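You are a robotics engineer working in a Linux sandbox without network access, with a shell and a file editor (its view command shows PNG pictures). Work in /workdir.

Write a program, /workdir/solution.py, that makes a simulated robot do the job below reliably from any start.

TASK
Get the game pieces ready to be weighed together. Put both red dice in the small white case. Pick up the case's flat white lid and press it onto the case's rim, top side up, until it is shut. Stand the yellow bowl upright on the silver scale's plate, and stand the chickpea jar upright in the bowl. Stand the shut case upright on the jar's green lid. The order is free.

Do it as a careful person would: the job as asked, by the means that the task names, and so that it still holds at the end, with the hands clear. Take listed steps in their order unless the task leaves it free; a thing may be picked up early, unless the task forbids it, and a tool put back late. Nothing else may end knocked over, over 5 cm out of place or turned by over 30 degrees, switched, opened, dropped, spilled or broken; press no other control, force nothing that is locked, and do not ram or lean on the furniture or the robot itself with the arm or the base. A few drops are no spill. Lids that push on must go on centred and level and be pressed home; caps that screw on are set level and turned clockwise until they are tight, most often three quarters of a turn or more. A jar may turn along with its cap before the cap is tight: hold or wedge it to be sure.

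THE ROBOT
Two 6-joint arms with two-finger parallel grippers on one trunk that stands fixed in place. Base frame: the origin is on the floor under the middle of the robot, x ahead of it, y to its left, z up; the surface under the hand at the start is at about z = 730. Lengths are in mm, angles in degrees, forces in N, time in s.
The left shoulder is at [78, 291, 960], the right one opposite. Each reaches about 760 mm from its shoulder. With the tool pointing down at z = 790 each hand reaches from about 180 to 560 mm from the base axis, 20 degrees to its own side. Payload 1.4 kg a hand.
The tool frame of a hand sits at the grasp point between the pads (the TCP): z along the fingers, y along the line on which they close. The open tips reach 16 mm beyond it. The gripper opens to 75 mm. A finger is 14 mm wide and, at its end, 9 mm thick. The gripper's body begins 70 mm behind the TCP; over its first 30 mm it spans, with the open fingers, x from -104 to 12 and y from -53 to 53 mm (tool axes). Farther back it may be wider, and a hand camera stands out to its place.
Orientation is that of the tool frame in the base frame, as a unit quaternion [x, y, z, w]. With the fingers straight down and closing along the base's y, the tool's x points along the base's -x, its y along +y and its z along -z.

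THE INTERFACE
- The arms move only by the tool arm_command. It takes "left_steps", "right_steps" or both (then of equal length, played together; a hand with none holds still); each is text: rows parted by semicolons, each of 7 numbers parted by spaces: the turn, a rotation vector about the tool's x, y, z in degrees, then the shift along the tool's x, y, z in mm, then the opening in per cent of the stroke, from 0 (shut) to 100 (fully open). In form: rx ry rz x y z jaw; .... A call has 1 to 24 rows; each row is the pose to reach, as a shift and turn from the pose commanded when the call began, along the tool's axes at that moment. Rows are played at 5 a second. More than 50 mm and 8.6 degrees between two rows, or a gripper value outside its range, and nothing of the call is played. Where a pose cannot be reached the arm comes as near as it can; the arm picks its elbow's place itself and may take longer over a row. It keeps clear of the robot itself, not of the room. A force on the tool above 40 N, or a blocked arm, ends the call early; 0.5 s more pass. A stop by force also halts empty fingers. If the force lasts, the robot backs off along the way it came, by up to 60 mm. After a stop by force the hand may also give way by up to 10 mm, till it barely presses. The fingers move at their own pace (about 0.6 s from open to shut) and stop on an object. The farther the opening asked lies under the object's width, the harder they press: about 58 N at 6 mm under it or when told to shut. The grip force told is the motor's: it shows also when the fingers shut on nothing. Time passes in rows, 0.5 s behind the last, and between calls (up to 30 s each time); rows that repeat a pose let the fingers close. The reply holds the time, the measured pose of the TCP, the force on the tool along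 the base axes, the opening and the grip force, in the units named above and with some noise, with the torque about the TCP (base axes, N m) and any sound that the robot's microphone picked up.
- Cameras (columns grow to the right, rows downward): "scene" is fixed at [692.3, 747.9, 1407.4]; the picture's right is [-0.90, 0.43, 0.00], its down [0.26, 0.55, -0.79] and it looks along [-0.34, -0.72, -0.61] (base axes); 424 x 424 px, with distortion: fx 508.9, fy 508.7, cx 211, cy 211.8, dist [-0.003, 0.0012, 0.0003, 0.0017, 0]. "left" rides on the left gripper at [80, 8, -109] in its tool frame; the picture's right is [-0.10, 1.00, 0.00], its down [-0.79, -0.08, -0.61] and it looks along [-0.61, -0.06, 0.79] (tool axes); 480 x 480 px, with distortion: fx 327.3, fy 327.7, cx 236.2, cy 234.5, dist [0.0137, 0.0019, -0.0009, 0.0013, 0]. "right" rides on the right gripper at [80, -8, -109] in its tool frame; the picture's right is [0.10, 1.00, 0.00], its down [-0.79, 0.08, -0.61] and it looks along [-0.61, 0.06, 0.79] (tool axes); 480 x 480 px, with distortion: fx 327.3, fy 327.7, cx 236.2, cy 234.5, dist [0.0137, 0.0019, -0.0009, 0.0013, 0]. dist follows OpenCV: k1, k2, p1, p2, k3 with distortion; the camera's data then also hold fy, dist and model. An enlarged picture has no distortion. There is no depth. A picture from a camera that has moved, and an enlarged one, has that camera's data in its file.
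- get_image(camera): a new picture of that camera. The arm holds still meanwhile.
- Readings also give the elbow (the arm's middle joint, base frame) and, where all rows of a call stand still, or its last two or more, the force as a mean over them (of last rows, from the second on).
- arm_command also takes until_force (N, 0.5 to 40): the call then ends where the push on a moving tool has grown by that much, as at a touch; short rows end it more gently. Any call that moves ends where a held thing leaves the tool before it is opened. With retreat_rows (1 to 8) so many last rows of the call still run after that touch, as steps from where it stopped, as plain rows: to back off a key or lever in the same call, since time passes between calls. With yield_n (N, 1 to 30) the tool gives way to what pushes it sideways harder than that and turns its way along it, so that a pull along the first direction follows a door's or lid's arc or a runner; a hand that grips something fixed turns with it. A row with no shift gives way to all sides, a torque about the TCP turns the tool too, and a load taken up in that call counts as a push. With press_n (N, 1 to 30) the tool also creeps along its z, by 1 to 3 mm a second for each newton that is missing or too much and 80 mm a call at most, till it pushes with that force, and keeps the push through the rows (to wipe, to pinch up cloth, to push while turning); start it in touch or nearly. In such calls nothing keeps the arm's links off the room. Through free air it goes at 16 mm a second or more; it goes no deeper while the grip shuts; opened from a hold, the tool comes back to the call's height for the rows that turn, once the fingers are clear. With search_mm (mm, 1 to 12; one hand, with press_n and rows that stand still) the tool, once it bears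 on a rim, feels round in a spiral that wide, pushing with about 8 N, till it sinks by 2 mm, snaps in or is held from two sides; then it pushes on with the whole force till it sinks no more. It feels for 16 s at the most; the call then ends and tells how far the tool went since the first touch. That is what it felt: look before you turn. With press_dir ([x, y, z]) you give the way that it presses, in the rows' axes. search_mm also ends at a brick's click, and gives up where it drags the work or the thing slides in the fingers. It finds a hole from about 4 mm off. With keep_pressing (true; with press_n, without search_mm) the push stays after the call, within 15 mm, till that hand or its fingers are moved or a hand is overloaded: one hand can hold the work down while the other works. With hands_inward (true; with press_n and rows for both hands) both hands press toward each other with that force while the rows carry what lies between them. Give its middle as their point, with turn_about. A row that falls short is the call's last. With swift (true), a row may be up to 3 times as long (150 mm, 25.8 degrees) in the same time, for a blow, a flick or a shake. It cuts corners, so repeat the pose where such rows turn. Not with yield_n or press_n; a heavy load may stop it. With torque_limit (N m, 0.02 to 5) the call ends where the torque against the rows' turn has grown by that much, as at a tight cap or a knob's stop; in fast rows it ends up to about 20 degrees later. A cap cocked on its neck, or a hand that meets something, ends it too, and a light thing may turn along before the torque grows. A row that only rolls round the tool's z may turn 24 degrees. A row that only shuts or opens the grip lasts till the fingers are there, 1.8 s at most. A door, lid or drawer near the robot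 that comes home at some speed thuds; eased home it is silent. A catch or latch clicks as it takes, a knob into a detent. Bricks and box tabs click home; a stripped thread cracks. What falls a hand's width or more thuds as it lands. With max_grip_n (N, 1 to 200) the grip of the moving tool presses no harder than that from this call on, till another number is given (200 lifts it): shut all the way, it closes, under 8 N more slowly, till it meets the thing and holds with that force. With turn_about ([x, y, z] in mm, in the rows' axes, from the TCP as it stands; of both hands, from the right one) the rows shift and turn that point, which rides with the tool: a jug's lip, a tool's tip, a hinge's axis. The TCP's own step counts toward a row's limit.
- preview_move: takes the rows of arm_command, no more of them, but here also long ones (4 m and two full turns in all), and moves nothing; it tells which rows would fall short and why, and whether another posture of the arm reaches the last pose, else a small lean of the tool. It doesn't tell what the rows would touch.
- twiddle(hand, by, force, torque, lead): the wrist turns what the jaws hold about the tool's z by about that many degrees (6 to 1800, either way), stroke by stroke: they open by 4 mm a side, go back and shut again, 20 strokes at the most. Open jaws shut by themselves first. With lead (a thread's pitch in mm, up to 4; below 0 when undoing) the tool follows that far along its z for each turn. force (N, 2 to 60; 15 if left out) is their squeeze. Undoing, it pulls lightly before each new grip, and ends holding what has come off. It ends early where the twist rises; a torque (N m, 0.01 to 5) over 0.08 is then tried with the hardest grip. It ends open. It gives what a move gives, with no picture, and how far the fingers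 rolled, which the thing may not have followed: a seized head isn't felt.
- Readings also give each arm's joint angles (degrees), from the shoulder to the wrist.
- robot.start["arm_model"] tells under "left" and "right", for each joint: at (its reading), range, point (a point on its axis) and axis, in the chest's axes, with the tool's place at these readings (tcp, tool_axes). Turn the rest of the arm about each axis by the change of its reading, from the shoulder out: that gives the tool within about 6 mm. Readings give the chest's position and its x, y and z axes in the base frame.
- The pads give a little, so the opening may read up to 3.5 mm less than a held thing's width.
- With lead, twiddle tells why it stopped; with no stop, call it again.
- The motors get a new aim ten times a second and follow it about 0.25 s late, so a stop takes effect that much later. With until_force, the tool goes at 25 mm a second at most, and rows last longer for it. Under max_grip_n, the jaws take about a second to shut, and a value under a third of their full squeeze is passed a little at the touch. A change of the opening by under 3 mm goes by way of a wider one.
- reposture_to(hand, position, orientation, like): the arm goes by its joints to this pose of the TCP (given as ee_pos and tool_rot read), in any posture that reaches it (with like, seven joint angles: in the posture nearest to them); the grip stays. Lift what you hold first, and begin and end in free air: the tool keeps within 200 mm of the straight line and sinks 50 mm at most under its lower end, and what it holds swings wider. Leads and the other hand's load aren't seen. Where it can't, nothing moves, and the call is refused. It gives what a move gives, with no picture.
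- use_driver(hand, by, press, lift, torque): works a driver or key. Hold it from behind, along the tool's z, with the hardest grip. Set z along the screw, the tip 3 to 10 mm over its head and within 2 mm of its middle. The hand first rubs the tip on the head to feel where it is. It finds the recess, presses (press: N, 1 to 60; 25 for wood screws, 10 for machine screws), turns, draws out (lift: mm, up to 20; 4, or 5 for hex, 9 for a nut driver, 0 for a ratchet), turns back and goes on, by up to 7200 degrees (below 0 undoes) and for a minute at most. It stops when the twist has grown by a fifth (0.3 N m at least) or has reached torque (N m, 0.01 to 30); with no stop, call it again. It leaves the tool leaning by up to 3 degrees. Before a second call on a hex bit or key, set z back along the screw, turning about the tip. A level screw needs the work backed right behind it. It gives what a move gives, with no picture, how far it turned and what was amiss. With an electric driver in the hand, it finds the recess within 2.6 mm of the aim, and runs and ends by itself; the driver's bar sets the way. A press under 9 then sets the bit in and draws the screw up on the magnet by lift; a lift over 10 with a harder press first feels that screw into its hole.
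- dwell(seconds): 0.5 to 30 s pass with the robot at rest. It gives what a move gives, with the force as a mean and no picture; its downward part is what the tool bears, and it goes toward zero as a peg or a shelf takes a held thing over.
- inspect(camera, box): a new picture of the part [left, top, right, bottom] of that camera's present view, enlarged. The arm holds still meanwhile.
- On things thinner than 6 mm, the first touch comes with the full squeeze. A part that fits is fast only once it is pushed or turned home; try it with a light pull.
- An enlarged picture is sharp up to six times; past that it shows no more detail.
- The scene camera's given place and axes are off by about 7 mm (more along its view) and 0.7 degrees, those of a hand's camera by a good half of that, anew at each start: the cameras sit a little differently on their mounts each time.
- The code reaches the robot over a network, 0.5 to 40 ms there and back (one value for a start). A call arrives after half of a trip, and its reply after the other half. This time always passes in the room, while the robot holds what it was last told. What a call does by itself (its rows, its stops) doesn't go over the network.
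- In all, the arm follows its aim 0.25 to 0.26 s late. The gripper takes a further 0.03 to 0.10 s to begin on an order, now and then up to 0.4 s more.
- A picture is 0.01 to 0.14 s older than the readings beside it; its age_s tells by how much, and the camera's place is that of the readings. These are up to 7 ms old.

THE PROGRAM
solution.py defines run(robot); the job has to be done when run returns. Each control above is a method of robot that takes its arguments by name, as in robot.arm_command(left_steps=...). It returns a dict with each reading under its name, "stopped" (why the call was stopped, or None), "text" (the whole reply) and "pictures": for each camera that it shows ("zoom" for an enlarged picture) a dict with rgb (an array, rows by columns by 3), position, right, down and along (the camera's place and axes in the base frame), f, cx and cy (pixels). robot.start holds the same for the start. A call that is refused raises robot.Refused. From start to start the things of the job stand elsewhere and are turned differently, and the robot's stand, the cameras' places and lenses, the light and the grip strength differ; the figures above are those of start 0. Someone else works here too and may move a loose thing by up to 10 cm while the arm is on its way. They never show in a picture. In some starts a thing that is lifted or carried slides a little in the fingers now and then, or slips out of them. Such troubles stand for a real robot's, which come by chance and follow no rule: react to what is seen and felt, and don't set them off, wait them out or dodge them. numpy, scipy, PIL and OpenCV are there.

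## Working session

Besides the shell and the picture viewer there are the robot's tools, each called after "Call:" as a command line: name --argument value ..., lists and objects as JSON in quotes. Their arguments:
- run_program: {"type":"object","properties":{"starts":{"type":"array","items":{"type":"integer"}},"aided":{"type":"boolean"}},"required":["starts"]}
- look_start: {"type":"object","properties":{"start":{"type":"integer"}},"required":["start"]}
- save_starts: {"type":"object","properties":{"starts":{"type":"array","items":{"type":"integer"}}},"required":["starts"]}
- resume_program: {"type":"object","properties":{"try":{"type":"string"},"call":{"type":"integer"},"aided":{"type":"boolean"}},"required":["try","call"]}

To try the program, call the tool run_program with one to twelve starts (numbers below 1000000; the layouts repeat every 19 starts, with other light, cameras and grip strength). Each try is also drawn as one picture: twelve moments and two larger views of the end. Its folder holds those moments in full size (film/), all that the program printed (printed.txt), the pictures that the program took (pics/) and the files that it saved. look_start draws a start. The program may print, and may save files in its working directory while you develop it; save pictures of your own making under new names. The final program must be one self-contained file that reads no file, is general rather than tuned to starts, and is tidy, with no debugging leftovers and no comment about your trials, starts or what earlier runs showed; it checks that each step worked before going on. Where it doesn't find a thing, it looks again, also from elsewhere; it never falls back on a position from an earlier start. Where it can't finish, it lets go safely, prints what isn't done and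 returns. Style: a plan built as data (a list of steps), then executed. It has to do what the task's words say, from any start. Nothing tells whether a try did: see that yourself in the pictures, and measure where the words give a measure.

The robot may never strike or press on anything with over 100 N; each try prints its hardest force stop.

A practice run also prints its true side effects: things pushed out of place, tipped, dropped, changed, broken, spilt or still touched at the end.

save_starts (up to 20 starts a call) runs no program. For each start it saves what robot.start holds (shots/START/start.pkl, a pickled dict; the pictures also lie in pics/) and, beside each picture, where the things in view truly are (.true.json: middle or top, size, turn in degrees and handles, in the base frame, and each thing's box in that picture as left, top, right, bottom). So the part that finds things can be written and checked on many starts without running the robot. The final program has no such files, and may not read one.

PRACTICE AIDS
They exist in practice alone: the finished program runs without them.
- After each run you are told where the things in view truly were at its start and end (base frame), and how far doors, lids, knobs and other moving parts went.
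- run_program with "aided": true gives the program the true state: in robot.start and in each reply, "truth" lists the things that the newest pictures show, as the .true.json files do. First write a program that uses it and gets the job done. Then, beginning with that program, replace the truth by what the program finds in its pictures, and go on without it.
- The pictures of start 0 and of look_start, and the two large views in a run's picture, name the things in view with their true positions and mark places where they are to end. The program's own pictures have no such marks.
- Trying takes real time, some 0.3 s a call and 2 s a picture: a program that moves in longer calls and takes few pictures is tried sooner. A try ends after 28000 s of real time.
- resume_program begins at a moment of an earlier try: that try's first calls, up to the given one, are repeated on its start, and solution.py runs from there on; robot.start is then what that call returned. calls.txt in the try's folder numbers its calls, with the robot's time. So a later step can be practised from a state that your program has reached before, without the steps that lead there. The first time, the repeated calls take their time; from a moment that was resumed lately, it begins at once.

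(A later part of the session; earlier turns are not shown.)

```bash
cd /workdir; cat src/30_vision.py
```

```text
# ---------------------------------------------------------------- edges in pictures

# Points along one edge: on the thing, in the picture, and the outward normal there.
Trace = namedtuple("Trace", "edge points pixels normals")
Screen = namedtuple("Screen", "frame planes shrink")
Fit = namedtuple("Fit", "frame information quality count share")


class Picture:
    def __init__(self, camera, data):
        self.camera, self.rgb, self.size = camera, data["rgb"], data["rgb"].shape[0]
        self.focus = np.array([data["f"], data.get("fy", data["f"])])
        self.centre = np.array([data["cx"], data["cy"]])
        self.lens = np.array(data.get("dist", np.zeros(5)))
        axes = np.column_stack([data["right"], data["down"], data["along"]])
        self.given = pose(Rotation.from_matrix(axes).as_matrix(), data["position"])
        self.cache = {}

    def project(self, points):
        flat = points[..., :2] / np.maximum(points[..., 2:], 5)
        if self.lens.any():
            k1, k2, p1, p2 = self.lens[:4]
            x, y = flat[..., 0], flat[..., 1]
            r = np.minimum(x * x + y * y, 2)
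            gain = 1 + k1 * r + k2 * r * r
            flat = np.stack([x * gain + 2 * p1 * x * y + p2 * (r + 2 * x * x),
                             y * gain + p1 * (r + 2 * y * y) + 2 * p2 * x * y], -1)
        return flat * self.focus + self.centre

    def rays(self, pixels):
        flat = (np.asarray(pixels, float) - self.centre) / self.focus
        return np.concatenate([flat, np.ones_like(flat[..., :1])], -1)

    def channel(self, colour, blur=0.8):
        if (colour, blur) not in self.cache:
            r, g, b = cv2.split(cv2.GaussianBlur(self.rgb.astype(np.float32), (0, 0), blur))
            total = r + g + b + 40
            if colour == "grey":
                image = np.sqrt(total / 100)
            elif colour == "dark red":
                image = self.channel("red", blur) - 0.3 * self.channel("grey", blur)
            else:
                excess = {"red": r - np.maximum(g, b), "yellow": np.minimum(r, g) - b,
                          "green": g - (r + b) / 2}[colour]
                image = 2 * excess / total
            self.cache[colour, blur] = image
        return self.cache[colour, blur]

    def slopes(self, colour, contrast, blur):
        """The colour's gradient, softly limited to length one, as two flat arrays."""
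        if (colour, contrast, blur) not in self.cache:
            image = self.channel(colour, blur)
            x, y = (cv2.Sobel(image, cv2.CV_32F, a, 1 - a) * (blur / 4) for a in (1, 0))
            size = np.hypot(x, y) + contrast * (0.025 if colour == "grey" else 0.06)
            x, y = x / size, y / size
            for part in (x, y):
                part[[0, -1]] = part[:, [0, -1]] = 0
            self.cache[colour, contrast, blur] = x.ravel(), y.ravel()
        return self.cache[colour, contrast, blur]

    def agreement(self, trace, pixels, blur):
        """How well the gradient at these pixels suits the trace's edge, from -1 to 1."""
        x, y = self.slopes(trace.edge.colour, trace.edge.contrast, blur)
        whole = np.clip(np.rint(pixels).astype(np.int32), 0, self.size - 1)
        at = whole[..., 1] * self.size + whole[..., 0]
        x, y, (nx, ny) = x[at], y[at], trace.normals.T.astype(np.float32)
        across = x * nx + y * ny
        across = -trace.edge.sign * across if abs(trace.edge.sign) == 1 else np.abs(across)
        return across - np.abs(x * ny - y * nx)

    def offsets(self, trace, reach, blur):
        """How far along each normal the nearest clear edge lies, and its weight."""
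        span = int(np.ceil(reach)) + 1
        steps = np.arange(-span - 3, span + 4, dtype=float)
        along = trace.normals[:, ::-1] * [1, -1]
        grid = trace.pixels[:, None] + steps[:, None] * trace.normals[:, None]
        image, value = self.channel(trace.edge.colour, blur), 0
        for side in (-1.5, 0, 1.5):
            where = (grid + side * along[:, None]).astype(np.float32)
            value = value + cv2.remap(image, where, None, cv2.INTER_LINEAR,
                                      borderMode=cv2.BORDER_REPLICATE) / 3
        if trace.edge.sign == 2:
            step = (value[:, :-6] + value[:, 6:]) / 2 - value[:, 3:-3]
        else:
            step = value[:, 2:-4] - value[:, 4:-2]
            step = step * trace.edge.sign if trace.edge.sign else np.abs(step)
        step = step / trace.edge.contrast
        steps, middle = steps[4:-4], step[:, 1:-1]
        peak = (middle >= step[:, :-2]) & (middle > step[:, 2:]) & (middle > 0.011)
        merit = np.where(peak, np.sqrt(np.abs(middle)) * np.exp(-0.8 * (steps / reach) ** 2), 0)
        rows, best = np.arange(len(merit)), merit.argmax(1)
        before, top, after = (step[rows, best + k] for k in range(3))
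        found = merit.max(1) > 0
        fine = np.where(found, 0.5 * (before - after) / np.minimum(before - 2 * top + after, -1e-9), 0)
        return steps[best] + fine, np.where(found, np.abs(top) / (np.abs(top) + 0.03), 0)


def traces_of(picture, shape, frame, screens=(), count=90, border=4):
    """The visible edges of a shape at a pose in the camera's axes, and their share of all."""
    eye, traces, total = inverse(frame)[:3, 3], [], 0
    screens = [(inverse(s.frame)[:3, 3], inverse(s.frame) @ frame, s) for s in screens]
    for edge in shape.edges:
        corners = edge.points
        seen = apply(frame, corners)
        level = edge.kind in ("face", "brow")
        if seen[:, 2].min() < 15 or level and eye[2] - corners[0, 2] < 0.15 * norm(eye - corners[0]):
            continue
        flat = picture.project(seen)
        a = cv2.convexHull(flat.astype(np.float32), returnPoints=False).ravel() \
            if edge.kind == "solid" else np.arange(len(corners))
        b = np.roll(a, -1)
        outward = np.sign((flat[a, 0] * flat[b, 1] - flat[b, 0] * flat[a, 1]).sum())
        if edge.kind == "line":
            a, b = a[:-1], b[:-1]
        run = flat[b] - flat[a]
        length = np.hypot(*run.T) + 1e-9
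        ends = np.r_[0, np.cumsum(length)]
        number = int(np.clip(ends[-1] / 2.5, 8, count))
        spots = (np.arange(number) + 0.5) * ends[-1] / number
        piece = np.searchsorted(ends, spots) - 1
        part = ((spots - ends[piece]) / length[piece])[:, None]
        a, b = a[piece], b[piece]
        points = corners[a] * (1 - part) + corners[b] * part
        pixels = picture.project(apply(frame, points))
        normals = outward * run[piece][:, ::-1] * [1, -1] / length[piece][:, None]
        keep = np.ones(number, bool)
        if edge.kind == "brow":
            side = (corners[b] - corners[a])[:, [1, 0]] * [1, -1]
            keep = (side * (eye - points)[:, :2]).sum(1) > 0.2 * norm(eye) * np.hypot(*side.T)
        elif edge.kind == "solid" and len(shape.hulls) > 1:
            beyond = points + 0.5 * (points - eye) * (edge.colour == "grey")
            for planes in shape.hulls:
                keep &= ~screened(planes, eye, beyond, 0.4)
        total += keep.sum()
        keep &= ((pixels > border) & (pixels < picture.size - 1 - border)).all(1)
        for screen_eye, into, screen in screens:
            if keep.any():
                keep &= ~screened(screen.planes, screen_eye, apply(into, points), screen.shrink)
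        if keep.any():
            traces.append(Trace(edge, points[keep], pixels[keep], normals[keep]))
    return traces, sum(len(t.points) for t in traces) / max(total, 1)


def shift_scores(picture, traces, shifts, blur):
    """The traces' mean agreement with the picture at each of some shifts."""
    traces = [t for t in traces if t.edge.sign != 2] or traces
    total = sum(picture.agreement(t, t.pixels + shifts[:, None], blur).sum(1) for t in traces)
    return total / sum(len(t.points) for t in traces)


def best_shift(picture, shape, frame, spread, screens):
    """Slides the outline over the part of the picture that `spread` allows; gives a twist."""
    middle = apply(frame, UP * shape.height / 2)
    depth, zoom = middle[2], picture.focus[0] / middle[2]
    moves = zoom * np.array([[1, 0, -middle[0] / depth], [0, 1, -middle[1] / depth]])
    moves = moves @ lever(middle - frame[:3, 3])[:3]
    window = moves @ spread @ moves.T + np.eye(2) * 0.5
    reach = np.minimum(3.5 * np.sqrt(np.diag(window)), 170)
    rest = spread - spread @ moves.T @ np.linalg.solve(window, moves @ spread)
    size = max(shape.radius, shape.height / 2) * zoom
    warp = size * np.sqrt(rest[2, 2] / depth ** 2 + np.radians(1) ** 2 * np.trace(rest[3:, 3:]) / 2)
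    blur = min((1.0, 1.6, 2.5, 4.0), key=lambda b: abs(b - max(0.6 * warp, reach.max() / 40)))
    traces = traces_of(picture, shape, frame, screens, 36, -reach.max() / 2)[0]
    if reach.max() < 3.5 or not traces:
        return np.zeros(6), reach.max()
    axes = [np.arange(-(r // blur), r // blur + 1) * blur for r in reach]
    shifts = np.stack(np.meshgrid(*axes), -1).reshape(-1, 2)
    strain = (shifts @ np.linalg.inv(window) * shifts).sum(1)
    shifts, strain = shifts[strain < 14], strain[strain < 14]
    shift = shifts[np.argmax(shift_scores(picture, traces, shifts, blur) - 0.008 * strain)]
    return spread @ moves.T @ np.linalg.solve(window, shift), min(max(2 * warp, 1.5 * blur), 18)


def fit_shape(picture, shape, frame, spread, screens=()):
    """Fits a shape to the picture's edges, from a pose in camera axes with covariance `spread`."""
    twist, reach = best_shift(picture, shape, frame, spread, screens)
    prior = np.linalg.inv(spread + np.eye(6) * 1e-4)
    zoom = picture.focus[0] / frame[2, 3]
    noise, finest = np.hypot(0.4, 0.2 * zoom), max(2.0, 0.8 * zoom)
    stages = [r for r in (18, 12, 8, 8, 5.5, 5.5, 4, 3) if finest < r <= max(reach * 1.3, 4)]
    for reach in stages + [finest] * 3:
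        current = nudged(frame, twist)
        traces, share = traces_of(picture, shape, current, screens)
        if not traces:
            return None
        measured = [picture.offsets(t, reach, 0.8 if reach < 7 else 1.6) for t in traces]
        offset, weight = (np.concatenate(column) for column in zip(*measured))
        seen = apply(current, np.vstack([t.points for t in traces]))
        normal = np.vstack([t.normals for t in traces]) * picture.focus / seen[:, 2:]
        slope = np.c_[normal, -(normal * seen[:, :2]).sum(1) / seen[:, 2]]
        rows = np.c_[slope, np.radians(np.cross(seen - current[:3, 3], slope))]
        step = np.zeros(6)
        for _ in range(4):
            miss = offset - rows @ step
            trust = weight / (1 + (miss / (0.45 * reach)) ** 2) ** 2 / (3 * noise ** 2 + 0.1 * reach ** 2)
            information = rows.T @ (rows * trust[:, None])
            step = np.linalg.solve(information + prior, rows.T @ (trust * offset) - prior @ twist)
        twist = twist + step
    straight = np.concatenate([
        picture.agreement(t, t.pixels + t.normals * (o - 1.5 * (t.edge.sign == 2))[:, None], 1.0) > 0.03
        for t, (o, _) in zip(traces, measured)])
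    good = (weight > 0) & straight & (np.abs(miss) < 0.55 * finest)
    free = np.linalg.solve(information + 1e-3 * prior, rows.T @ (trust * miss))
    return Fit(nudged(frame, twist + free), information, good.mean(), int(good.sum()), share)


def ground(picture, camera, pixel, height):
    """Where a pixel's ray meets a level, if that is anywhere near the robot's reach."""
    ray = camera[:3, :3] @ picture.rays(pixel)
    if ray[2] > -0.15:
        return None
    place = camera[:3, 3] + ray * (height - camera[2, 3]) / ray[2]
    return place if place[0] > 0 and np.hypot(place[0] - 60, abs(place[1]) - 300) < 850 else None


def red_spots(picture, camera, height):
    """The places of red patches of a die's size on a level surface, the reddest first."""
    redness, found = picture.channel("red"), []
    count, labels, stats, middles = cv2.connectedComponentsWithStats(
        cv2.morphologyEx((redness > 0.2).astype(np.uint8), cv2.MORPH_CLOSE, np.ones((3, 3), np.uint8)))
    for label in range(1, count):
        place = ground(picture, camera, middles[label], height + 8)
        if place is not None:
            side = 16 * picture.focus[0] / apply(inverse(camera), place)[2]
            peak = redness[labels == label].max()
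            if 0.2 < stats[label, cv2.CC_STAT_AREA] / side ** 2 < 3 and peak > 0.3:
                found.append((peak, upright(place - 8 * UP, 0)))
    return [frame for _, frame in sorted(found, key=lambda f: -f[0])[:5]]


def candidates(picture, shape, camera, height, screens, posture):
    """The likeliest upright frames on a level, anywhere in a picture, that bear a shape in some posture."""
    view, found, cell = inverse(camera), [], 60
    rise = apply(posture.frame, UP * shape.height / 2)[2]
    for u in range(cell // 2, picture.size + cell // 2, cell):
        for v in range(cell // 2, picture.size + cell // 2, cell):
            middle = ground(picture, camera, [u, v], height + rise)
            if middle is None:
                continue
            size = shape.radius * picture.focus[0] / apply(view, middle)[2]
            blur = 1.0 if size < 20 else 1.6 if size < 35 else 2.5 if size < 60 else 4.0
            span = np.arange(-cell / 2, cell / 2, max(blur, 1.5))
            shifts = np.stack(np.meshgrid(span, span), -1).reshape(-1, 2)
            best = (0.0, None, 0)
            for yaw in np.arange(0, 360 if tilt(posture.frame) else shape.period or 1, 15):
                frame = view @ upright(middle - UP * rise, yaw) @ posture.frame
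                traces = traces_of(picture, shape, frame, (), 28, -cell)[0]
                if traces:
                    scores = shift_scores(picture, traces, shifts, blur)
                    best = max(best, (scores.max(), shifts[scores.argmax()], yaw), key=lambda b: b[0])
            middle = None if best[1] is None else ground(picture, camera, best[1] + [u, v], height + rise)
            if middle is not None:
                found.append((best[0], upright(middle - UP * rise, best[2])))
    fits, loose = [], both(view[:3, :3]) @ np.diag(np.maximum(posture.doubt, [6, 6, 4, 1, 1, 0]))
    for _, frame in sorted(found, key=lambda f: -f[0])[:14]:
        seen = view @ frame @ posture.frame
        fit = fit_shape(picture, shape, seen, loose @ loose.T, screens)
        if fit and fit.quality > 0.4 and traces_of(picture, shape, seen, screens)[1] > 0.4:
            fits.append((fit.quality, frame))
    result = []
    for _, frame in sorted(fits, key=lambda f: -f[0]):
        if all(norm(twist_between(frame, other)) > 15 for other in result):
            result.append(frame)
    return result[:3]
```

```bash
cd /workdir; cat src/70_eyes.py
```

```text
# ---------------------------------------------------------------- looking

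Posture = namedtuple("Posture", "frame doubt")
UPRIGHT, LEANING = Posture(np.eye(4), (5, 5, 0.01, 0.01, 0.01, 9)), Posture(np.eye(4), (12, 12, 8, 10, 10, 9))
POSTURES = {"bowl": [UPRIGHT, LEANING], "jar": [UPRIGHT, Posture(LYING, (10, 10, 2, 1, 1, 9)), LEANING]}
# What a thing may come to stand on: its height and its half sides.
TOPS = {"jar": (JAR_HEIGHT, [25, 25]), "bowl": (BOWL_FLOOR, [30, 30]), "scale": (SCALE_HEIGHT, [85, 110])}
FINE = ("die", "lid", "case")
FINGERS_SEEN = 0.7
RIVAL_YAWS = {"die": (0, 22, 45, 67), "scale": (0, 180)}
BY_LOOKS = ["bowl", "jar", "shut case", "case", "lid", "die", "scale"]
SUSPICION = {**dict.fromkeys(BY_LOOKS, 1), "die": 0.5, "scale": 0.5}          # what a miss says against the camera
Reading = namedtuple("Reading", "verdicts merit places snapshot")
HELD_DRIFT = np.array([0.7, 0.2, 0.7, 0.3, 1.0, 0.3])
HELD_SLIDE = np.array([6, 1, 6, 2, 10, 2])


class Eyes:
    """Takes pictures and feeds them to the belief."""

    def __init__(self, robot, belief):
        self.robot, self.belief = robot, belief
        self.views = {camera: Picture(camera, data) for camera, data in robot.start["pictures"].items()}
        self.unsure = {side for side in SIDES if not belief.sight(self.views[side], side, FINGERS_SEEN)}

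    def develop(self, camera, data):
        """Makes a picture of a reply; a hand camera's place in it is the arm's newest reading."""
        picture = Picture(camera, data)
        if camera in SIDES:
            self.belief.readings[camera] = picture.given @ inverse(self.belief.mounts[camera])
        return picture

    def picture(self, camera):
        """A new picture; a hand's camera whose mount is still unsure is tied to its fingers by it."""
        picture = self.views[camera] = self.develop(camera, self.robot.get_image(camera=camera)["pictures"][camera])
        if camera in self.unsure and self.belief.sight(picture, camera, FINGERS_SEEN):
            self.unsure.remove(camera)
        return picture

    def close_up(self, camera, names, margin=25):
        """An enlarged picture of the place where some things are thought to be, if that is in view."""
        view, into, corners = self.views[camera], inverse(self.belief.camera(camera)[0]), []
        for name in names:
            shape = self.belief.things[name].shape
            seen = apply(into @ self.belief.pose(name), UP * shape.height / 2)
            middle = view.project(seen)
            if seen[2] > 40 and 0 < middle.min() and middle.max() < view.size:
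                radius = (np.hypot(shape.radius, shape.height / 2) + margin) * view.focus[0] / seen[2]
                corners += [middle - radius, middle + radius]
        if not corners:
            return None
        low, high = np.min(corners, 0), np.max(corners, 0)
        side = int(np.clip((high - low).max(), view.size / 6, view.size - 2))
        left, top = np.clip((low + high - side) / 2, 0, view.size - side).astype(int).tolist()
        reply = self.robot.inspect(camera=camera, box=[left, top, left + side, top + side])
        return self.develop(camera, reply["pictures"]["zoom"])

    def recognise(self, picture, name, lenient):
        """Sights a thing; if lenient, it allows for a nudge or a slide in the fingers where that fails."""
        belief, held = self.belief, self.belief.things[name].holder
        belief.loosen(name, HELD_DRIFT if held else 0.25 * STANDING)
        vague = picture.camera in SIDES and belief.vagueness(picture.camera, name) > 8
        least = STRIKING if name == "scale" else CERTAIN
        verdict = belief.sight(picture, name, least if vague else belief.things[name].plausible)
        debug.note(name, verdict)
        if verdict == 0 and lenient:
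            saved = belief.snapshot()
            belief.loosen(name, HELD_SLIDE if held else 7 * STANDING)
            verdict = belief.sight(picture, name, CERTAIN)
            debug.note("(again)", verdict)
            if not verdict:
                belief.restore(saved)
        return verdict

    def interpret(self, picture, names, lenient):
        """Sights things one after another; gives the verdicts, their merit and what follows from them."""
        belief = self.belief
        verdicts = {name: self.recognise(picture, name, lenient) for name in names}
        debug.flush(picture)
        view = inverse(belief.camera(picture.camera)[0])
        return Reading(verdicts, sum(verdict - 0.4 for verdict in verdicts.values() if verdict is not None),
                       {name: (view @ belief.pose(name))[:2, 3] for name in names}, belief.snapshot())

    def study(self, picture, names, lenient=False):
        """Sights things in a picture, the most striking first; gives each one's verdict.

        One wrong fit misleads a hand's camera on all the rest. So where it misses something, each thing in view
        is tried as the first, also with the arm's errors unlearnt. Such a reading is kept if it explains more,
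        and has a missed thing clearly elsewhere.
        """
        belief, camera, saved = self.belief, picture.camera, self.belief.snapshot()
        names = sorted(names, key=lambda name: BY_LOOKS.index(belief.things[name].kind))
        best = plain = self.interpret(picture, names, lenient)
        in_view = [name for name in names if plain.verdicts[name] is not None and not belief.things[name].holder]
        missed = [name for name in in_view if not plain.verdicts[name]]
        if camera in SIDES and len(in_view) > 1 and sum(SUSPICION[belief.things[name].kind] for name in missed) >= 1:
            for afresh, first in itertools.product((False, True), in_view):
                belief.restore(saved)
                if afresh:
                    belief.unlearn(camera)
                elif first == in_view[0] or belief.vagueness(camera, first) < 4:
                    continue
                other = self.interpret(picture, list(dict.fromkeys([first, *names])), lenient)
                found = [name for name in in_view if other.verdicts[name]]
                elsewhere = any(norm(other.places[name] - plain.places[name]) > 8 for name in found if name in missed)
                if elsewhere and len(found) > 1 and other.merit > best.merit + 0.5 * afresh:
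                    best = other
                    debug("   ^ better", afresh)
                    if found == in_view:
                        break
            belief.restore(best.snapshot)
        return best.verdicts

    def examine(self, camera, names):
        closer = self.close_up(camera, names)
        return self.study(closer, names, lenient=True) if closer else {}

    def look(self, camera, *wanted):
        """Looks with one camera, and closer at small or missed things among the wanted; gives the verdicts."""
        belief = self.belief
        if camera not in SIDES:
            in_view = any(belief.share(self.views[camera], name) > 0.3 for name in wanted)
            return self.examine(camera, wanted) if in_view else {}
        verdicts = self.study(self.picture(camera), belief.known())
        doubtful = [name for name in wanted
                    if verdicts[name] == 0 or verdicts[name] and belief.things[name].kind in FINE]
        for name, verdict in self.examine(camera, doubtful).items():
            verdicts[name] = verdict or verdicts[name]
        return verdicts

    def crowded(self, name, frame):
        """Whether another thing already stands at a place."""
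        belief = self.belief
        for other in set(belief.standing()) - {name}:
            offset = (belief.pose(other) - frame)[:3, 3]
            radii = belief.things[name].shape.radius + belief.things[other].shape.radius
            if abs(offset[2]) < 5 and norm(offset[:2]) < radii / 2 + 12:
                return True
        return False

    def landed(self, name, frame, way):
        """A pose on the table, moved along an upward way onto the first thing that would bear it there."""
        belief = self.belief
        for support, (top, half) in TOPS.items():
            if support != name and support in belief.standing() and tilt(belief.pose(support)) < 10:
                rise = belief.pose(support)[2, 3] + top - frame[2, 3]
                raised = shifted(frame, way * rise / way[2])
                if rise > 3 and (np.abs((inverse(belief.pose(support)) @ raised)[:2, 3]) < half).all():
                    return raised
        return frame

    def recall(self, name, picture):
        """Whether a lost thing shows where it last stood after all."""
        belief, last = self.belief, self.belief.things[name].last
        if last is None or self.crowded(name, last):
            return False
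        saved = belief.snapshot()
        belief.put(name, last, 2 * STANDING)
        if belief.share(picture, name) > 0.5 and self.examine(picture.camera, [name]).get(name):
            return True
        belief.restore(saved)
        return False

    def guesses(self, name, picture, height):
        """Yields poses at which a picture may show a thing, each with its posture."""
        belief, kind = self.belief, self.belief.things[name].kind
        eye, screens = belief.camera(picture.camera)[0], belief.screens(picture.camera, name)
        for posture in POSTURES.get(kind, [UPRIGHT]):
            for frame in red_spots(picture, eye, height) if kind == "die" \
                    else candidates(picture, SHAPES[kind], eye, height, screens, posture):
                middle = apply(frame @ posture.frame, UP * SHAPES[kind].height / 2)
                frame = self.landed(name, frame, eye[:3, 3] - middle)
                if posture is not UPRIGHT or not self.crowded(name, frame):
                    yield frame @ posture.frame, posture

    def search(self, name, picture, height):
        """Looks for a thing all over a picture; a find counts only if a close-up bears it out."""
        belief, camera, saved = self.belief, picture.camera, self.belief.snapshot()
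        for guess, posture in self.guesses(name, picture, height):
            belief.spot(name, camera, guess, posture.doubt)
            closer, trials = self.close_up(camera, [name], 20), []
            for yaw in RIVAL_YAWS.get(belief.things[name].kind, (0,)) if closer else ():
                belief.restore(saved)
                belief.spot(name, camera, guess @ upright([0, 0, 0], yaw), posture.doubt)
                if posture is not UPRIGHT:
                    belief.sight(picture, name)
                    belief.loosen(name, np.divide(posture.doubt, 5))
                quality = belief.sight(closer, name) or 0
                trials.append((quality - max(0, 0.7 - belief.share(closer, name)) / 2, belief.snapshot()))
                debug.note(f"search {name}", quality)
            merit, state = max(trials, key=lambda trial: trial[0], default=(0, saved))
            debug.flush(picture)
            if merit >= CERTAIN:
                belief.restore(state)
                return True
            belief.restore(saved)
        return False
```

```bash
cd /workdir; cat src/80_job.py
```

```text
# ---------------------------------------------------------------- the job

THINGS = {"bowl": "bowl", "jar": "jar", "scale": "scale", "case": "case", "lid": "lid", "die 1": "die", "die 2": "die"}
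MASSES = {"bowl": 0.2, "jar": 0.35}
STAND_OFF = 45
STRAINS = ((40, 0), (32, 15), (22, 50))          # the least bend of the elbow, and what so little costs
FREE_IN_GRIP, GRIP_DOUBT = [1, 0, 1, 0, 1, 0], [2, 1, 2.5, 2.5, 3, 4]          # in tool axes
# Where a hand goes to look about: reach, bearing, azimuth (both toward its own side) and pitch.
OUTLOOKS = [(270, -10, -15, 70), (270, 10, 20, 88), (270, -25, -70, 88), (270, 20, 55, 70), (400, 0, 0, 75),
            (400, -20, -50, 70)]
# A place for a thing: what it stands on (None for the table), the poses on that which will do, and
# how high above them the thing is brought in.
Seat = namedtuple("Seat", "support frames rise")


class Job:
    """Finds, fetches and sets down the things."""

    def __init__(self, robot):
        self.belief = Belief(robot.start, THINGS)
        self.eyes = Eyes(robot, self.belief)
        self.arms = {side: Arm(robot, self.belief, side) for side in SIDES}
        self.working, self.grasp, self.ground, self.failed = None, None, [], []
        self.heights, self.packed, self.unfound = dict.fromkeys(THINGS, TABLE), set(), set()

    # ---- finding things

    def park(self, arm):
        sign = SIDES[arm.side]
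        arm.travel(tool_pose([260, 440 * sign, CLEAR_HEIGHT], 30 * sign, 80))

    def use(self, arm):
        """Makes way for one arm."""
        for other in self.arms.values():
            if other is not arm and self.working in (None, other):
                other.rise()
                self.park(other)
        self.working = arm

    def outlooks(self):
        """Yields new pictures from all cameras, then from one place after another."""
        first = [self.working.side] if self.working else []
        for camera in dict.fromkeys([*first, "scene", *SIDES]):
            yield self.eyes.picture(camera)
        carrier = next((arm for arm in self.arms.values() if arm.load), None)
        for arm in self.arms.values():
            arm.rise()
            if arm is carrier:
                arm.travel(arm.framed(np.r_[380, 30 * SIDES[arm.side], arm.polar(arm.pose())[2], 0,
                                            arm.polar(arm.pose())[4:]]))
            else:
                self.park(arm)
        yield self.eyes.picture("scene")
        for arm in sorted(self.arms.values(), key=lambda arm: arm is carrier):
            if arm is carrier:
                self.put_away()
            sign = SIDES[arm.side]
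            for reach, bearing, azimuth, pitch in OUTLOOKS:
                self.working = self.working if carrier else arm
                place = arm.framed(np.r_[reach, bearing * sign, CLEAR_HEIGHT, 0, 0, 0, 0])[:3, 3]
                arm.travel(tool_pose(place, azimuth * sign, pitch))
                yield self.eyes.picture(arm.side)
            self.park(arm)

    def survey(self):
        """Finds all the things, and ties the hands' cameras to them."""
        self.find(THINGS, itertools.chain([self.eyes.views["scene"]], self.outlooks()))
        for side in SIDES:
            self.eyes.look(side)

    def review(self):
        """Checks the things against a new picture of the scene, and finds again any that has moved or is lost."""
        belief, picture = self.belief, self.eyes.picture("scene")
        for name, verdict in self.eyes.study(picture, belief.known()).items():
            if verdict == 0 and not belief.things[name].holder and not self.eyes.look("scene", name).get(name):
                saved = belief.snapshot()
                belief.forget(name)
                if not self.discover(name, picture):
                    belief.restore(saved)
        debug.stale()
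        self.find([name for name in THINGS if name not in self.unfound])

    def discover(self, name, picture):
        if not (self.eyes.recall(name, picture)
                or any(self.eyes.search(name, picture, height) for height in {TABLE, self.heights[name]})):
            return False
        thing, place = self.belief.things[name], self.belief.pose(name)[:3, 3]
        if thing.last is not None and norm(place - thing.last[:3, 3]) < 5:
            thing.plausible = max(0.85 * thing.plausible, 0.3)          # it was there, but hard to see
        self.heights[name] = place[2] if tilt(self.belief.pose(name)) < 3 else TABLE
        self.ground.append(place[:2])
        self.unfound.discard(name)
        debug("found", name, picture.camera, self.belief.pose(name)[:3, 3])
        return True

    def find(self, names, outlooks=None):
        """Searches for those of the things whose place is not known."""
        missing = [name for name in names if name and name not in self.belief.known() and name not in self.packed]
        outlooks = outlooks or self.outlooks()
        while missing:
            picture = next(outlooks, None)
            if picture is None:
                self.unfound.update(missing)
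                raise Missing("can't find the " + " and the ".join(missing))
            self.eyes.study(picture, self.belief.known())
            missing = [name for name in missing if not self.discover(name, picture)]

    def lose(self, name):
        self.belief.forget(name)
        raise Trouble(f"the {name} is not where it was")

    def glance(self, name, *others):
        """The working hand's verdict on a thing; where that is in doubt, the scene camera has a say."""
        verdict = self.eyes.look(self.working.side, name, *others)[name]
        second = None if verdict else self.eyes.look("scene", name, *others).get(name)
        return verdict if second is None else second

    # ---- choosing an arm and a grip

    def goals(self, seat):
        support = self.belief.pose(seat.support) if seat.support else np.eye(4)
        return [support @ frame for frame in seat.frames]

    def placings(self, arm, local, seat):
        """The hand's poses that bring a thing, held at `local`, to a seat; the easiest first."""
        grip, result = inverse(local), []
        for k, goal in enumerate(self.goals(seat)):
            hand = goal @ grip
            if abs(hand[2, 1] - grip[2, 1]) < 0.12:
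                result.append((arm.awkwardness(hand) + tilt(seat.frames[k]) / 2, k, hand))
        return sorted(result, key=lambda placing: placing[:2])

    def misgivings(self, name, arm, grasp):
        """A cost on grips like those that have failed on this thing."""
        return 30 * sum(norm(twist_between(grasp.frame, frame)[3:]) < 25
                        for thing, side, frame in self.failed if (thing, side) == (name, arm.side))

    def choose(self, name, frame, seat, grasps=None):
        """The easiest arm and grip that take a thing from a pose to a seat, or None."""
        grasps = grasps or GRASPS[self.belief.things[name].kind]
        picks = [(grasp.cost + arm.awkwardness(frame @ grasp.frame) + self.misgivings(name, arm, grasp), arm, grasp)
                 for arm in self.arms.values() for grasp in grasps]
        picks = sorted((pick for pick in picks if pick[0] < 130), key=lambda pick: pick[0])
        rooms = {opening: [Room(self.belief, opening, None, skip) for skip in ([name], [name, seat.support])]
                 for opening in {grasp.opening for grasp in grasps}}
        best = (np.inf, None)
        for (bend, strain), (cost, arm, grasp) in itertools.product(STRAINS, picks):
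            cost += strain
            if cost < best[0]:
                hand, (here, there) = frame @ grasp.frame, rooms[grasp.opening]
                start = backed(hand, grasp.way, grasp.depth + STAND_OFF)
                if not all(arm.reaches(stop, bend) for stop in (hand, start, shifted(hand, 30 * UP))):
                    continue
                gap = min(here.gap(hand, 10), here.gap(start, 10))
                cost += 6 * max(0, 6 - gap) if gap > -2 else np.inf
                eye = apply(start, self.belief.mounts[arm.side][:3, 3])
                cost += 60 * screened(BEAM_HULL, eye, frame[None, :3, 3], -5)[0]
                for more, _, end in self.placings(arm, inverse(grasp.frame), seat)[:10] if cost < best[0] else ():
                    if cost + more < best[0] and arm.can_place(end, seat.rise, there, bend):
                        best = (cost + more, (arm, grasp))
        return best[1]

    def rests(self, name):
        """Yields free seats on the table, among the places where things have been seen to stand."""
        shape, outline = self.belief.things[name].shape, ConvexHull(self.ground, qhull_options="QJ").equations
        others = Room(self.belief, 0, None, [name])
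        places = [np.array([x, y, TABLE]) for x in range(280, 640, 20) for y in range(-460, 480, 20)]
        taken = []
        for place in sorted(places, key=lambda p: norm(p[:2] - [460, 0])):
            if (outline[:, :2] @ place[:2] + outline[:, 2]).max() < 10 - shape.radius / 2 \
                    and all(norm(place - other) > 60 for other in taken) \
                    and others.clearance(place + circle(shape.radius, 10, steps=16), 0) > 20 \
                    and others.clearance(place + circle(shape.radius / 2, 10, steps=8), 0) > 20:
                taken.append(place)
                if not shape.period:
                    yield Seat(None, [upright(place, yaw) for yaw in range(0, 360, 10)], 35)
                for yaw in range(0, shape.period, 45):
                    yield Seat(None, [upright(place, yaw + more) for more in range(0, 360, shape.period)], 35)

    # ---- fetching and setting down

    def fetch(self, name, seat):
        """Gets a thing into a hand that can bring it to a seat, by way of the table if need be."""
        if self.belief.things[name].holder:
            return
        self.put_away()
        if tilt(self.belief.pose(name)) > 60:
            self.raise_jar(name)
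            raise Trouble(f"the {name} lay on its side")
        choice = self.choose(name, self.belief.pose(name), seat)
        if choice is None:
            for rest in itertools.islice(self.rests(name), 24):
                first = self.choose(name, self.goals(rest)[0], seat) and self.choose(name, self.belief.pose(name), rest)
                if first:
                    self.pick(name, *first)
                    self.set_down(rest)
                    raise Trouble(f"the {name} needed another grip")
            raise Blocked(f"no grip takes the {name} to the {seat.support}")
        self.pick(name, *choice)

    def approach(self, name, arm, grasp):
        """Brings the open fingers round a thing, looking at it on the way. The grip counts as failed until it holds."""
        belief = self.belief
        debug("pick", name, arm.side, arm.polar(belief.pose(name) @ grasp.frame))
        self.use(arm)
        self.grasp = grasp

        def goal(distance):
            return backed(belief.pose(name) @ grasp.frame, grasp.way, distance)

        def aim():
            if self.glance(name) == 0:
                self.failed.pop()
                self.lose(name)

        self.failed.append((name, arm.side, grasp.frame))
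        arm.grip(grasp.opening)
        arm.travel(self.vantage(name, goal(grasp.depth + STAND_OFF), 0.55))
        aim()
        if norm(arm.miss(goal(grasp.depth + STAND_OFF))[:3]) > 35:
            arm.travel(goal(grasp.depth + STAND_OFF))
        arm.settle(goal(grasp.depth + 14), 3, 12)
        aim()
        arm.settle(goal(grasp.depth + 12), 2)
        arm.settle(goal(0), 1.5, 6)
        debug("  at grasp", arm.miss(goal(0)), arm.force)
        debug.truth(name)
        if name == "lid":
            arm.bear(BEARING)
        if norm(arm.miss(goal(0))[:3]) > 9:
            raise Trouble(f"the fingers did not get round the {name}")
        if arm.force[2] > BEARING and grasp.depth < 20:
            belief.touch(arm.side, self.heights[name])
        if arm.force[2] > 3:
            arm.lift_off()

    def pick(self, name, arm, grasp):
        belief = self.belief
        self.approach(name, arm, grasp)
        arm.grip(0)
        debug("  width", arm.width())
        if not arm.holds(grasp.width):
            self.lose(name)
        planned = inverse(grasp.frame)
        slid = twist_between(planned, inverse(arm.pose()) @ belief.pose(name)) * FREE_IN_GRIP
        belief.put(name, arm.pose() @ nudged(planned, slid), GRIP_DOUBT, arm.side)
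        arm.load, belief.payloads[arm.side] = name, MASSES.get(name, 0.0)
        lifted = shifted(arm.pose(), 35 * UP)
        arm.settle(lifted, 5)
        self.eyes.look(arm.side, name)
        debug.truth(name)
        if not arm.holds(grasp.width):
            raise Trouble(f"the {name} slipped out")
        self.failed.pop()

    def raise_jar(self, name):
        """Swings the lying jar up by its cap, held so lightly that it swivels while its foot stays down."""
        frame = self.belief.pose(name)

        def swing(angle):
            sine, cosine = np.sin(np.radians(angle)), np.cos(np.radians(angle))
            return UP * (JAR_GRIP * sine + JAR_RADIUS * (cosine - 1)) + frame[:3, 2] * JAR_GRIP * (cosine - 1)

        choice = self.choose(name, frame, Seat(None, [shifted(frame, swing(90))], 30), RAISING_GRASPS)
        if choice is None:
            raise Blocked(f"no grip gets at the lying {name}")
        self.approach(name, *choice)
        arm, start = self.working, self.working.pose()
        self.belief.forget(name)
        arm.grip(0, light=True)
        for angle in (20, 40, 60, 75, 90):
            if not arm.holds(self.grasp.width):
                raise Trouble(f"the {name} slipped out")
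            arm.settle(shifted(start, swing(angle)), 5, 6)
            debug("   swing", angle, arm.miss(shifted(start, swing(angle))), arm.force, arm.width())
            debug.truth(name)
        arm.bear(BEARING)
        arm.relax()
        arm.grip(self.grasp.opening)
        self.withdraw()
        debug.truth(name)
        self.failed.pop()

    def vantage(self, name, around, enough):
        """A pose near another, with the same lean, from which the hand's camera sees enough of a thing."""
        belief, arm, saved = self.belief, self.working, self.belief.snapshot()
        ahead = turn(UP * (heading(around[:3, 1]) - 90))
        shifts = [ahead @ [-back, side, up] for back in (0, 50, 100, 150) for side in (0, 55, -55, 110, -110)
                  for up in (0, 45)]
        best, room = (-1, around), arm.room()
        for shift in sorted(shifts, key=norm):
            frame = shifted(around, shift)
            if best[0] < enough - norm(shift) / 800 and (not shift.any() or arm.reaches(frame) and room.gap(frame) > 15):
                belief.suppose(arm.side, frame)
                merit = min(belief.share(self.eyes.views[arm.side], name), enough) - norm(shift) / 800
                best = max(best, (merit, frame), key=lambda b: b[0])
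        belief.restore(saved)
        return best[1]

    def bring(self, seat):
        """Carries the held thing over a seat; gives a function for the hand's pose some mm above it."""
        belief, arm = self.belief, self.working
        name = arm.load

        def local():
            return inverse(arm.pose()) @ belief.pose(name)

        room = Room(belief, arm.width(), None, [seat.support])
        way = next((k for bend, angle in ((32, 0), (22, 0), (15, 0), (15, 4))
                    for _, k, hand in self.placings(arm, local(), seat)
                    if arm.can_place(arm.leant(hand, angle), seat.rise, room, bend)), None)
        if way is None:
            self.failed.append((name, arm.side, self.grasp.frame))
            self.put_away()
            raise Trouble(f"the {name} can't get there as it is held")

        def goal(height):
            return shifted(self.goals(seat)[way] @ inverse(local()), UP * height)

        if seat.support:
            enough = 0.95 if belief.things[seat.support].kind in FINE else 0.6
            arm.travel(self.vantage(seat.support, goal(seat.rise), enough))
            if not self.glance(seat.support, name):
                self.lose(seat.support)
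        arm.travel(goal(seat.rise))
        return goal

    def home_in(self, goal, seat, height, tolerance):
        """Settles the held thing some mm over its seat, by a fresh look at both."""
        arm = self.working
        names = [name for name in (seat.support, arm.load) if name]
        arm.settle(goal(height + 3), 2.5)
        verdicts = {**self.eyes.look("scene", *names), **{
            name: verdict for name, verdict in self.eyes.look(arm.side, *names).items() if verdict is not None}}
        if not arm.holds(self.grasp.width):
            raise Trouble(f"the {arm.load} slipped out")
        if verdicts.get(seat.support) == 0 and not self.eyes.look("scene", seat.support).get(seat.support):
            arm.settle(goal(seat.rise), 5)
            self.lose(seat.support)
        arm.settle(goal(height), tolerance)
        debug.truth(*names)

    def let_go(self, opening):
        """Opens the hand, and gives the name and pose of what it held."""
        arm = self.working
        name, frame = arm.load, self.belief.pose(arm.load)
        arm.load, self.belief.payloads[arm.side] = None, 0.0
        self.belief.forget(name)
        arm.grip(opening)
        return name, frame

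    def withdraw(self):
        arm, grasp = self.working, self.grasp
        start = arm.pose()
        arm.settle(backed(start, grasp.way, grasp.depth + 8), 6, 7)
        arm.settle(backed(start, grasp.way, grasp.depth + STAND_OFF), 15, 20)

    def set_down(self, seat):
        """Stands the held thing on a seat and draws the hand back."""
        arm, goal = self.working, self.bring(seat)
        self.home_in(goal, seat, 16, 1.5)
        arm.lower(goal(0))
        arm.bear(3)
        debug.truth(arm.load)
        if abs(arm.miss(goal(0))[2]) > 12:
            arm.settle(goal(seat.rise), 5)
            raise Trouble(f"the {arm.load} did not come down where it should")
        arm.relax()
        name, frame = self.let_go(self.grasp.opening)
        self.heights[name] = self.goals(seat)[0][2, 3]
        self.belief.put(name, upright([*frame[:2, 3], self.heights[name]], heading(frame[:3, 0])), 4 * STANDING)
        self.withdraw()
        debug.truth(name)

    def put_away(self):
        """Stands whatever is held on any free part of the table."""
        arm = self.working
        if arm is None or not arm.load:
            return None
        local, room = inverse(arm.pose()) @ self.belief.pose(arm.load), Room(self.belief, arm.width())
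        for rest in self.rests(arm.load):
            if any(arm.can_place(hand, rest.rise, room, 30) for _, _, hand in self.placings(arm, local, rest)):
                return self.set_down(rest)
        raise Trouble(f"there is no room for the {arm.load}")

    def unload(self):
        """Lowers what could not be put away straight down until it is borne, and lets it go there."""
        arm = self.working
        if arm and arm.load:
            arm.lower(shifted(arm.pose(), UP * (TABLE - self.belief.pose(arm.load)[2, 3])))
            arm.bear(3)
            arm.relax()
            self.let_go(self.grasp.opening)
            self.withdraw()

    def recover(self):
        """Frees an empty hand from wherever it was stopped."""
        arm = self.working
        if arm is None or arm.load and arm.holds(self.grasp.width):
            return
        arm.relax()
        if arm.load:
            name, frame = self.let_go(arm.width())
            self.heights[name] = self.eyes.landed(name, upright([*frame[:2, 3], TABLE], 0), UP)[2, 3]
        if arm.pose()[2, 3] < CLEAR_HEIGHT - 20:
            arm.grip(self.grasp.opening)
            self.withdraw()

    def confirm(self, name, support):
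        """Sights a thing on its support, free to lean; it counts as lost if no camera shows it there."""
        belief, arm = self.belief, self.working
        belief.loosen(name, [2, 2, 1.5, 3, 3, 2])
        seen = self.eyes.look(arm.side, support, name)[name]
        seen = self.eyes.look("scene", support, name).get(name) or seen
        if not seen:
            arm.travel(self.vantage(name, shifted(arm.pose(), 30 * UP), 0.6))
            seen = self.eyes.look(arm.side, support, name)[name]
        if not seen:
            self.lose(name)
```

```bash
cd /workdir; cat src/90_plan.py src/75_grips.py; cat dev/t_find.py dev/x_drop.py dev/build.py
```

```text
# ---------------------------------------------------------------- the steps

# Where a thing is to stand on its support, how high it is brought in, and how far off it may end.
Stand = namedtuple("Stand", "place rise leeway")
STANDS = {"bowl": Stand(PLATE_MIDDLE, 40, 44), "jar": Stand(UP * BOWL_FLOOR, 75, 12), "case": Stand(UP * JAR_HEIGHT, 32, 12)}
LID_SHIFTS = [(1.2, 0), (-1.2, 0), (0, 1), (0, -1), (0, 0)]


def turned_seats(place, step):
    return [upright(place, yaw) for yaw in range(0, 360, step)]


def put_die_in(job, name, support):
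    """Lets a die go just over the case's mouth, the fingers staying out of it; then it may lie nowhere else."""
    leans = [np.zeros(3)] + [axis * lean for axis in np.eye(3)[:2] for lean in (-30, -15, 15, 30)]
    seat = Seat(support, [frame @ pose(turn(lean)) @ pose(None, -8 * UP) for lean in leans
                          for frame in turned_seats(UP * (CASE_HEIGHT + 10), 90)], 40)
    job.fetch(name, seat)
    arm, goal = job.working, job.bring(seat)
    job.home_in(goal, seat, 12, 1.5)
    arm.lower(goal(1))
    debug.truth(name, support)
    if norm(arm.miss(goal(0))[:2]) > 4 or not arm.holds(job.grasp.width):
        arm.settle(goal(25), 4)
        raise Trouble(f"the {name} is not over the case's mouth")
    job.packed.add(name)
    job.let_go(arm.width() + 6)
    arm.settle(shifted(arm.pose(), 50 * UP), 8, 10)
    if not job.eyes.look(arm.side, support)[support]:
        job.belief.forget(support)
    if any(job.discover(name, picture) for picture in (job.eyes.views[arm.side], job.eyes.picture("scene"))):
        job.packed.remove(name)
        raise Trouble(f"the {name} lies outside the case")
    debug.truth("die", "case")


def press_lid_on(job, name, support):
    """Sets the lid over the rim and presses until it snaps home, which it may still do as the hand lets up.

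    A lid that catches on the rim rocks the case toward that side, so the next try is aimed a little that way;
    without such a sign the tries go round the middle.
    """
    seat, bias = Seat(support, turned_seats(UP * LID_SEAT, 180), 50), np.zeros(3)
    job.fetch(name, seat)
    arm, centred = job.working, job.bring(seat)

    def goal(height):
        return shifted(centred(height), bias)

    arm.heard.clear()
    arm.settle(goal(32), 2.5)
    for shift in LID_SHIFTS:
        job.eyes.look(arm.side, support, name)
        job.home_in(goal, seat, 18, 0.8)
        arm.lower(goal(2))
        arm.bear(14, "snap")
        debug.truth(name, support)
        axes = job.belief.pose(support)[:3, :2]
        rocked = -arm.miss(goal(0))[:3] @ axes[:, 1]
        debug("   rocked", round(rocked, 1), bias)
        if "snap" not in arm.heard:
            arm.relax()
        if "snap" not in arm.heard:
            arm.settle(goal(32), 2.5, 6)
        if "snap" in arm.heard:
            break
        bias[:] = bias + 0.7 * axes[:, 1] * np.sign(rocked) if abs(rocked) > 2.2 else axes @ shift
    else:
        raise Trouble("the lid did not snap home")
    arm.lower(goal(0))
    arm.bear(10)
    arm.relax()
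    job.packed.add(name)
    job.belief.things[support].kind = "shut case"
    job.belief.loosen(support, 2 * STANDING)
    job.let_go(job.grasp.opening)
    job.withdraw()
    debug.truth(name, support)
    if not job.eyes.look(arm.side, support)[support]:
        job.belief.forget(support)


def stand_on(job, name, support, shift=0):
    """Stands a thing upright on its support, and sees that it stays there."""
    stand = STANDS[name]
    seat = Seat(support, turned_seats(stand.place + shift, 10), stand.rise)
    job.fetch(name, seat)
    job.set_down(seat)
    job.confirm(name, support)
    debug("  stands", (inverse(job.belief.pose(support)) @ job.belief.pose(name))[:3, 3] - stand.place - shift, round(tilt(job.belief.pose(name)), 1))
    if not stands(job, name, support):
        raise Trouble(f"the {name} stands badly on the {support}")


def stand_on_plate(job, name, support):
    """Uses the plate's middle, or a place a little nearer where the stack would be at arm's length."""
    scale = job.belief.pose(support)
    back = min(((arm.chain.points[0] - apply(scale, PLATE_MIDDLE)) * [1, 1, 0] for arm in job.arms.values()), key=norm)
    stand_on(job, name, support, scale[:3, :3].T @ back / norm(back) * np.clip((norm(back) - 660) / 2, 0, 36))


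def stands(job, name, support):
    belief, stand = job.belief, STANDS[name]
    if not {name, support} <= set(belief.known()) or belief.things[name].holder:
        return False
    frame = inverse(belief.pose(support)) @ belief.pose(name)
    miss = frame[:3, 3] - stand.place
    return norm(miss[:2]) < stand.leeway and abs(miss[2]) < 9 and tilt(frame) < 6


def packed(job, name, _):
    return name in job.packed


Step = namedtuple("Step", "words action check thing support after")
PLAN = [
    Step("put the first die in the case", put_die_in, packed, "die 1", "case", ()),
    Step("put the second die in the case", put_die_in, packed, "die 2", "case", ()),
    Step("press the lid onto the case", press_lid_on, packed, "lid", "case", ("die 1", "die 2")),
    Step("stand the bowl on the scale", stand_on_plate, stands, "bowl", "scale", ()),
    Step("stand the jar in the bowl", stand_on, stands, "jar", "bowl", ("bowl",)),
    Step("stand the case on the jar", stand_on, stands, "case", "jar", ("lid", "bowl", "jar")),
]
ATTEMPTS = 6


def attempt(robot, job, action, *arguments):
    """Runs an action and gives its trouble, if any; it leaves the hands fit to go on."""
    try:
        action(*arguments)
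        return None
    except (Trouble, robot.Refused) as trouble:
        print("  trouble:", trouble)
        try:
            job.recover()
        except (Trouble, robot.Refused) as further:
            print("  trouble:", further)
        return trouble


def run(robot):
    job, queue, chances = Job(robot), list(PLAN), dict.fromkeys(PLAN, ATTEMPTS)
    attempt(robot, job, job.survey)
    while True:
        attempt(robot, job, job.review)
        done = {step.thing for step in PLAN if step.check(job, step.thing, step.support)}
        due = [step for step in queue if step.thing not in done and done.issuperset(step.after) and chances[step] > 0]
        if not due:
            break
        step = min(due, key=lambda step: bool(job.unfound & {step.thing, step.support}))
        print(step.words)
        trouble = attempt(robot, job, job.find, [step.thing, step.support]) \
            or attempt(robot, job, step.action, job, step.thing, step.support)
        chances[step] -= ATTEMPTS if isinstance(trouble, Missing) else 1
        if isinstance(trouble, Blocked):
            queue.sort(key=lambda other: other is step)
    attempt(robot, job, job.put_away)
    attempt(robot, job, job.unload)
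    for arm in job.arms.values():
        attempt(robot, job, job.park, arm)
    undone = [step.words for step in PLAN if step.thing not in done]
    print("not done: " + "; ".join(undone) if undone else "the job is done")
# ---------------------------------------------------------------- grips

# frame: the tool in the thing's axes; way: the direction of the approach in tool axes; depth: how
# far the tips pass the thing's top; width: what the shut fingers should read.
Grasp = namedtuple("Grasp", "frame way depth opening width cost")
PAD = np.array([-2.0, 0.0, 10.0])


def level_grasps(height, clearance, sides, pitches, spare, depth):
    """Grips with the fingers closing level; `sides` lists each azimuth with the width across it."""
    result = []
    for azimuth, width, cost in sides:
        for pitch in pitches:
            frame = tool_pose([0, 0, 0], azimuth, pitch)
            frame = shifted(frame, UP * height - apply(frame, PAD))
            frame = shifted(frame, UP * max(0, clearance - apply(frame, FINGER[0])[:, 2].min()))
            result.append(Grasp(frame, UP, depth, min(width + spare, FULL_OPENING), width, cost + abs(90 - pitch) / 2))
    return result


def rim_grasps():
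    """Grips on the bowl's wall, one finger inside, leaning along the rim by various angles."""
    result = []
    for azimuth in range(0, 360, 15):
        for flip in (0, 180):
            for lean in (0, 15, 30, 42, 50, 56):
                wall = pose(turn([-17, 0, 0]) @ turn([0, 0, flip]), [0, 63.0, 41.0])
                slope = tool_pose([0, 0, 0], 0, 90 - lean)
                frame = upright([0, 0, 0], azimuth) @ wall @ shifted(slope, -apply(slope, PAD))
                result.append(Grasp(frame, -slope[2, :3], 24, 42, 4, lean / 2))
    return result


STEEP, ANY_PITCH = (120, 110, 100, 90, 82, 74, 66, 58, 50), (110, 100, 90, 80, 70, 60, 50, 42, 35, 29, 23, 18)
LID_SIDES = [(0, 39, 0), (180, 39, 0), (90, 55, 8), (270, 55, 8)]
GRASPS = {
    "die": level_grasps(8, 5.5, [(a, 16, abs(wrapped(a, 90))) for a in range(0, 360, 15)], STEEP, 24, 15),
    "lid": level_grasps(4, 0.5, LID_SIDES, STEEP, 22, 10),
    "bowl": rim_grasps(),
    "jar": level_grasps(104, 0, [(a, 57, 0) for a in range(0, 360, 15)], ANY_PITCH, 30, 38),
    "shut case": level_grasps(58, 0, LID_SIDES, ANY_PITCH[:-2], 24, 38) + level_grasps(68, 0, LID_SIDES, [23], 24, 38),
}
RAISING_GRASPS = [
    grasp._replace(frame=inverse(LYING) @ shifted(grasp.frame, [JAR_GRIP - JAR_HEIGHT / 2, 0, 0]))
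    for grasp in level_grasps(JAR_RADIUS, 0, [(0, 57, 0), (180, 57, 0)], ANY_PITCH[:-3], 30, 50)]


def backed(frame, way, distance):
    return frame @ pose(None, -distance * np.asarray(way))
from lib import *
import time
# t_find.py run name idx...: search offline; close-ups are cut from the picture
debug.quiet=False;debug.lines=sys.stdout
class Fake:
    def inspect(s,camera,box):
        p=s.p;k=p.size/(box[2]-box[0]);M=np.array([[k,0,-k*box[0]+(k-1)/2],[0,k,-k*box[1]+(k-1)/2]])
        g=p.given;c=M@[*p.centre,1]
        return {'pictures':{'zoom':dict(rgb=cv2.warpAffine(p.rgb,M,(p.size,p.size),flags=cv2.INTER_CUBIC),f=p.focus[0]*k,cx=c[0],cy=c[1],right=g[:3,0],down=g[:3,1],along=g[:3,2],position=g[:3,3])}}
if __name__=='__main__':
  run,name=sys.argv[1:3];st,P=pictures_of(run);ims=[]
  for j in map(int,sys.argv[3:]):
    E=Eyes.__new__(Eyes);B,p=restore(st,P[j]);E.belief=B;E.robot=Fake();E.robot.p=p;E.views={p.camera:p};B.forget(name);t0=time.time()
    E.study(p,B.known());ok=E.search(name,p,TABLE);print(j,ok,round(time.time()-t0,1),ok and (apply(B.pose(name),UP*B.things[name].shape.height/2),round(tilt(B.pose(name)),1)))
    ims.append(overlay(B,p))
  montage(ims,3,480)
# practice only: let go of one thing somewhere on its way, as a slip would
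_travel=Arm.travel;_follow=Arm.follow
class Drop: name=None;done=False;count=0
def follow(self,corners):
    if Drop.name is None:
        rng=np.random.default_rng(int(abs(self.robot.start['left_ee_pos'][0]*7919+self.robot.start['right_ee_pos'][1]*104729)))
        Drop.name=rng.choice(DROP_NAMES);Drop.part=rng.uniform(0.1,1);Drop.nth=rng.choice([1,1,2])
    if self.load==Drop.name and not Drop.done:
        Drop.count+=1
        if Drop.count==Drop.nth:
            Drop.done=True;play=self.play
            def cut(aims):
                del self.play
                play(aims[:max(1,int(len(aims)*Drop.part))]);self.grip(min(self.width()+25,75));self.grip(0)
                print('DROP',Drop.name,self.belief.pose(Drop.name)[:3,3]);debug.truth(Drop.name);self.aim=self.belief.readings[self.side]
                raise Trouble('a held thing left the tool')
            self.play=cut
    _follow(self,corners)
Arm.follow=follow
DROP_NAMES=['jar']*5+['bowl']*3+['case']*2+['die 1','lid']
import glob,sys,re
# usage: build.py [extra.py]  -> dev build with logging; build.py final -> plain
src='\n\n'.join(open(f).read().strip('\n')+'\n' for f in sorted(glob.glob('/workdir/src/*.py')))
if sys.argv[1:]==['final']:
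    src=re.sub(r'(?m)^ *debug[(.].*\n','',src)
else:
    src+='\n\n'+open('/workdir/dev/rec.py').read()+open('/workdir/dev/dbg.py').read()+'\nnp.set_printoptions(precision=1,suppress=True,linewidth=170)\n'
    for f in sys.argv[1:]: src+='\n'+open(f).read()
    src+='\n_run=run\ndef run(robot):\n    R=Rec(robot);init=Belief.__init__;debug.robot=R\n    def hook(self,*a): init(self,*a);R.belief=self\n    Belief.__init__=hook\n    _run(R)\n'
open('/workdir/solution.py','w').write(src)
```

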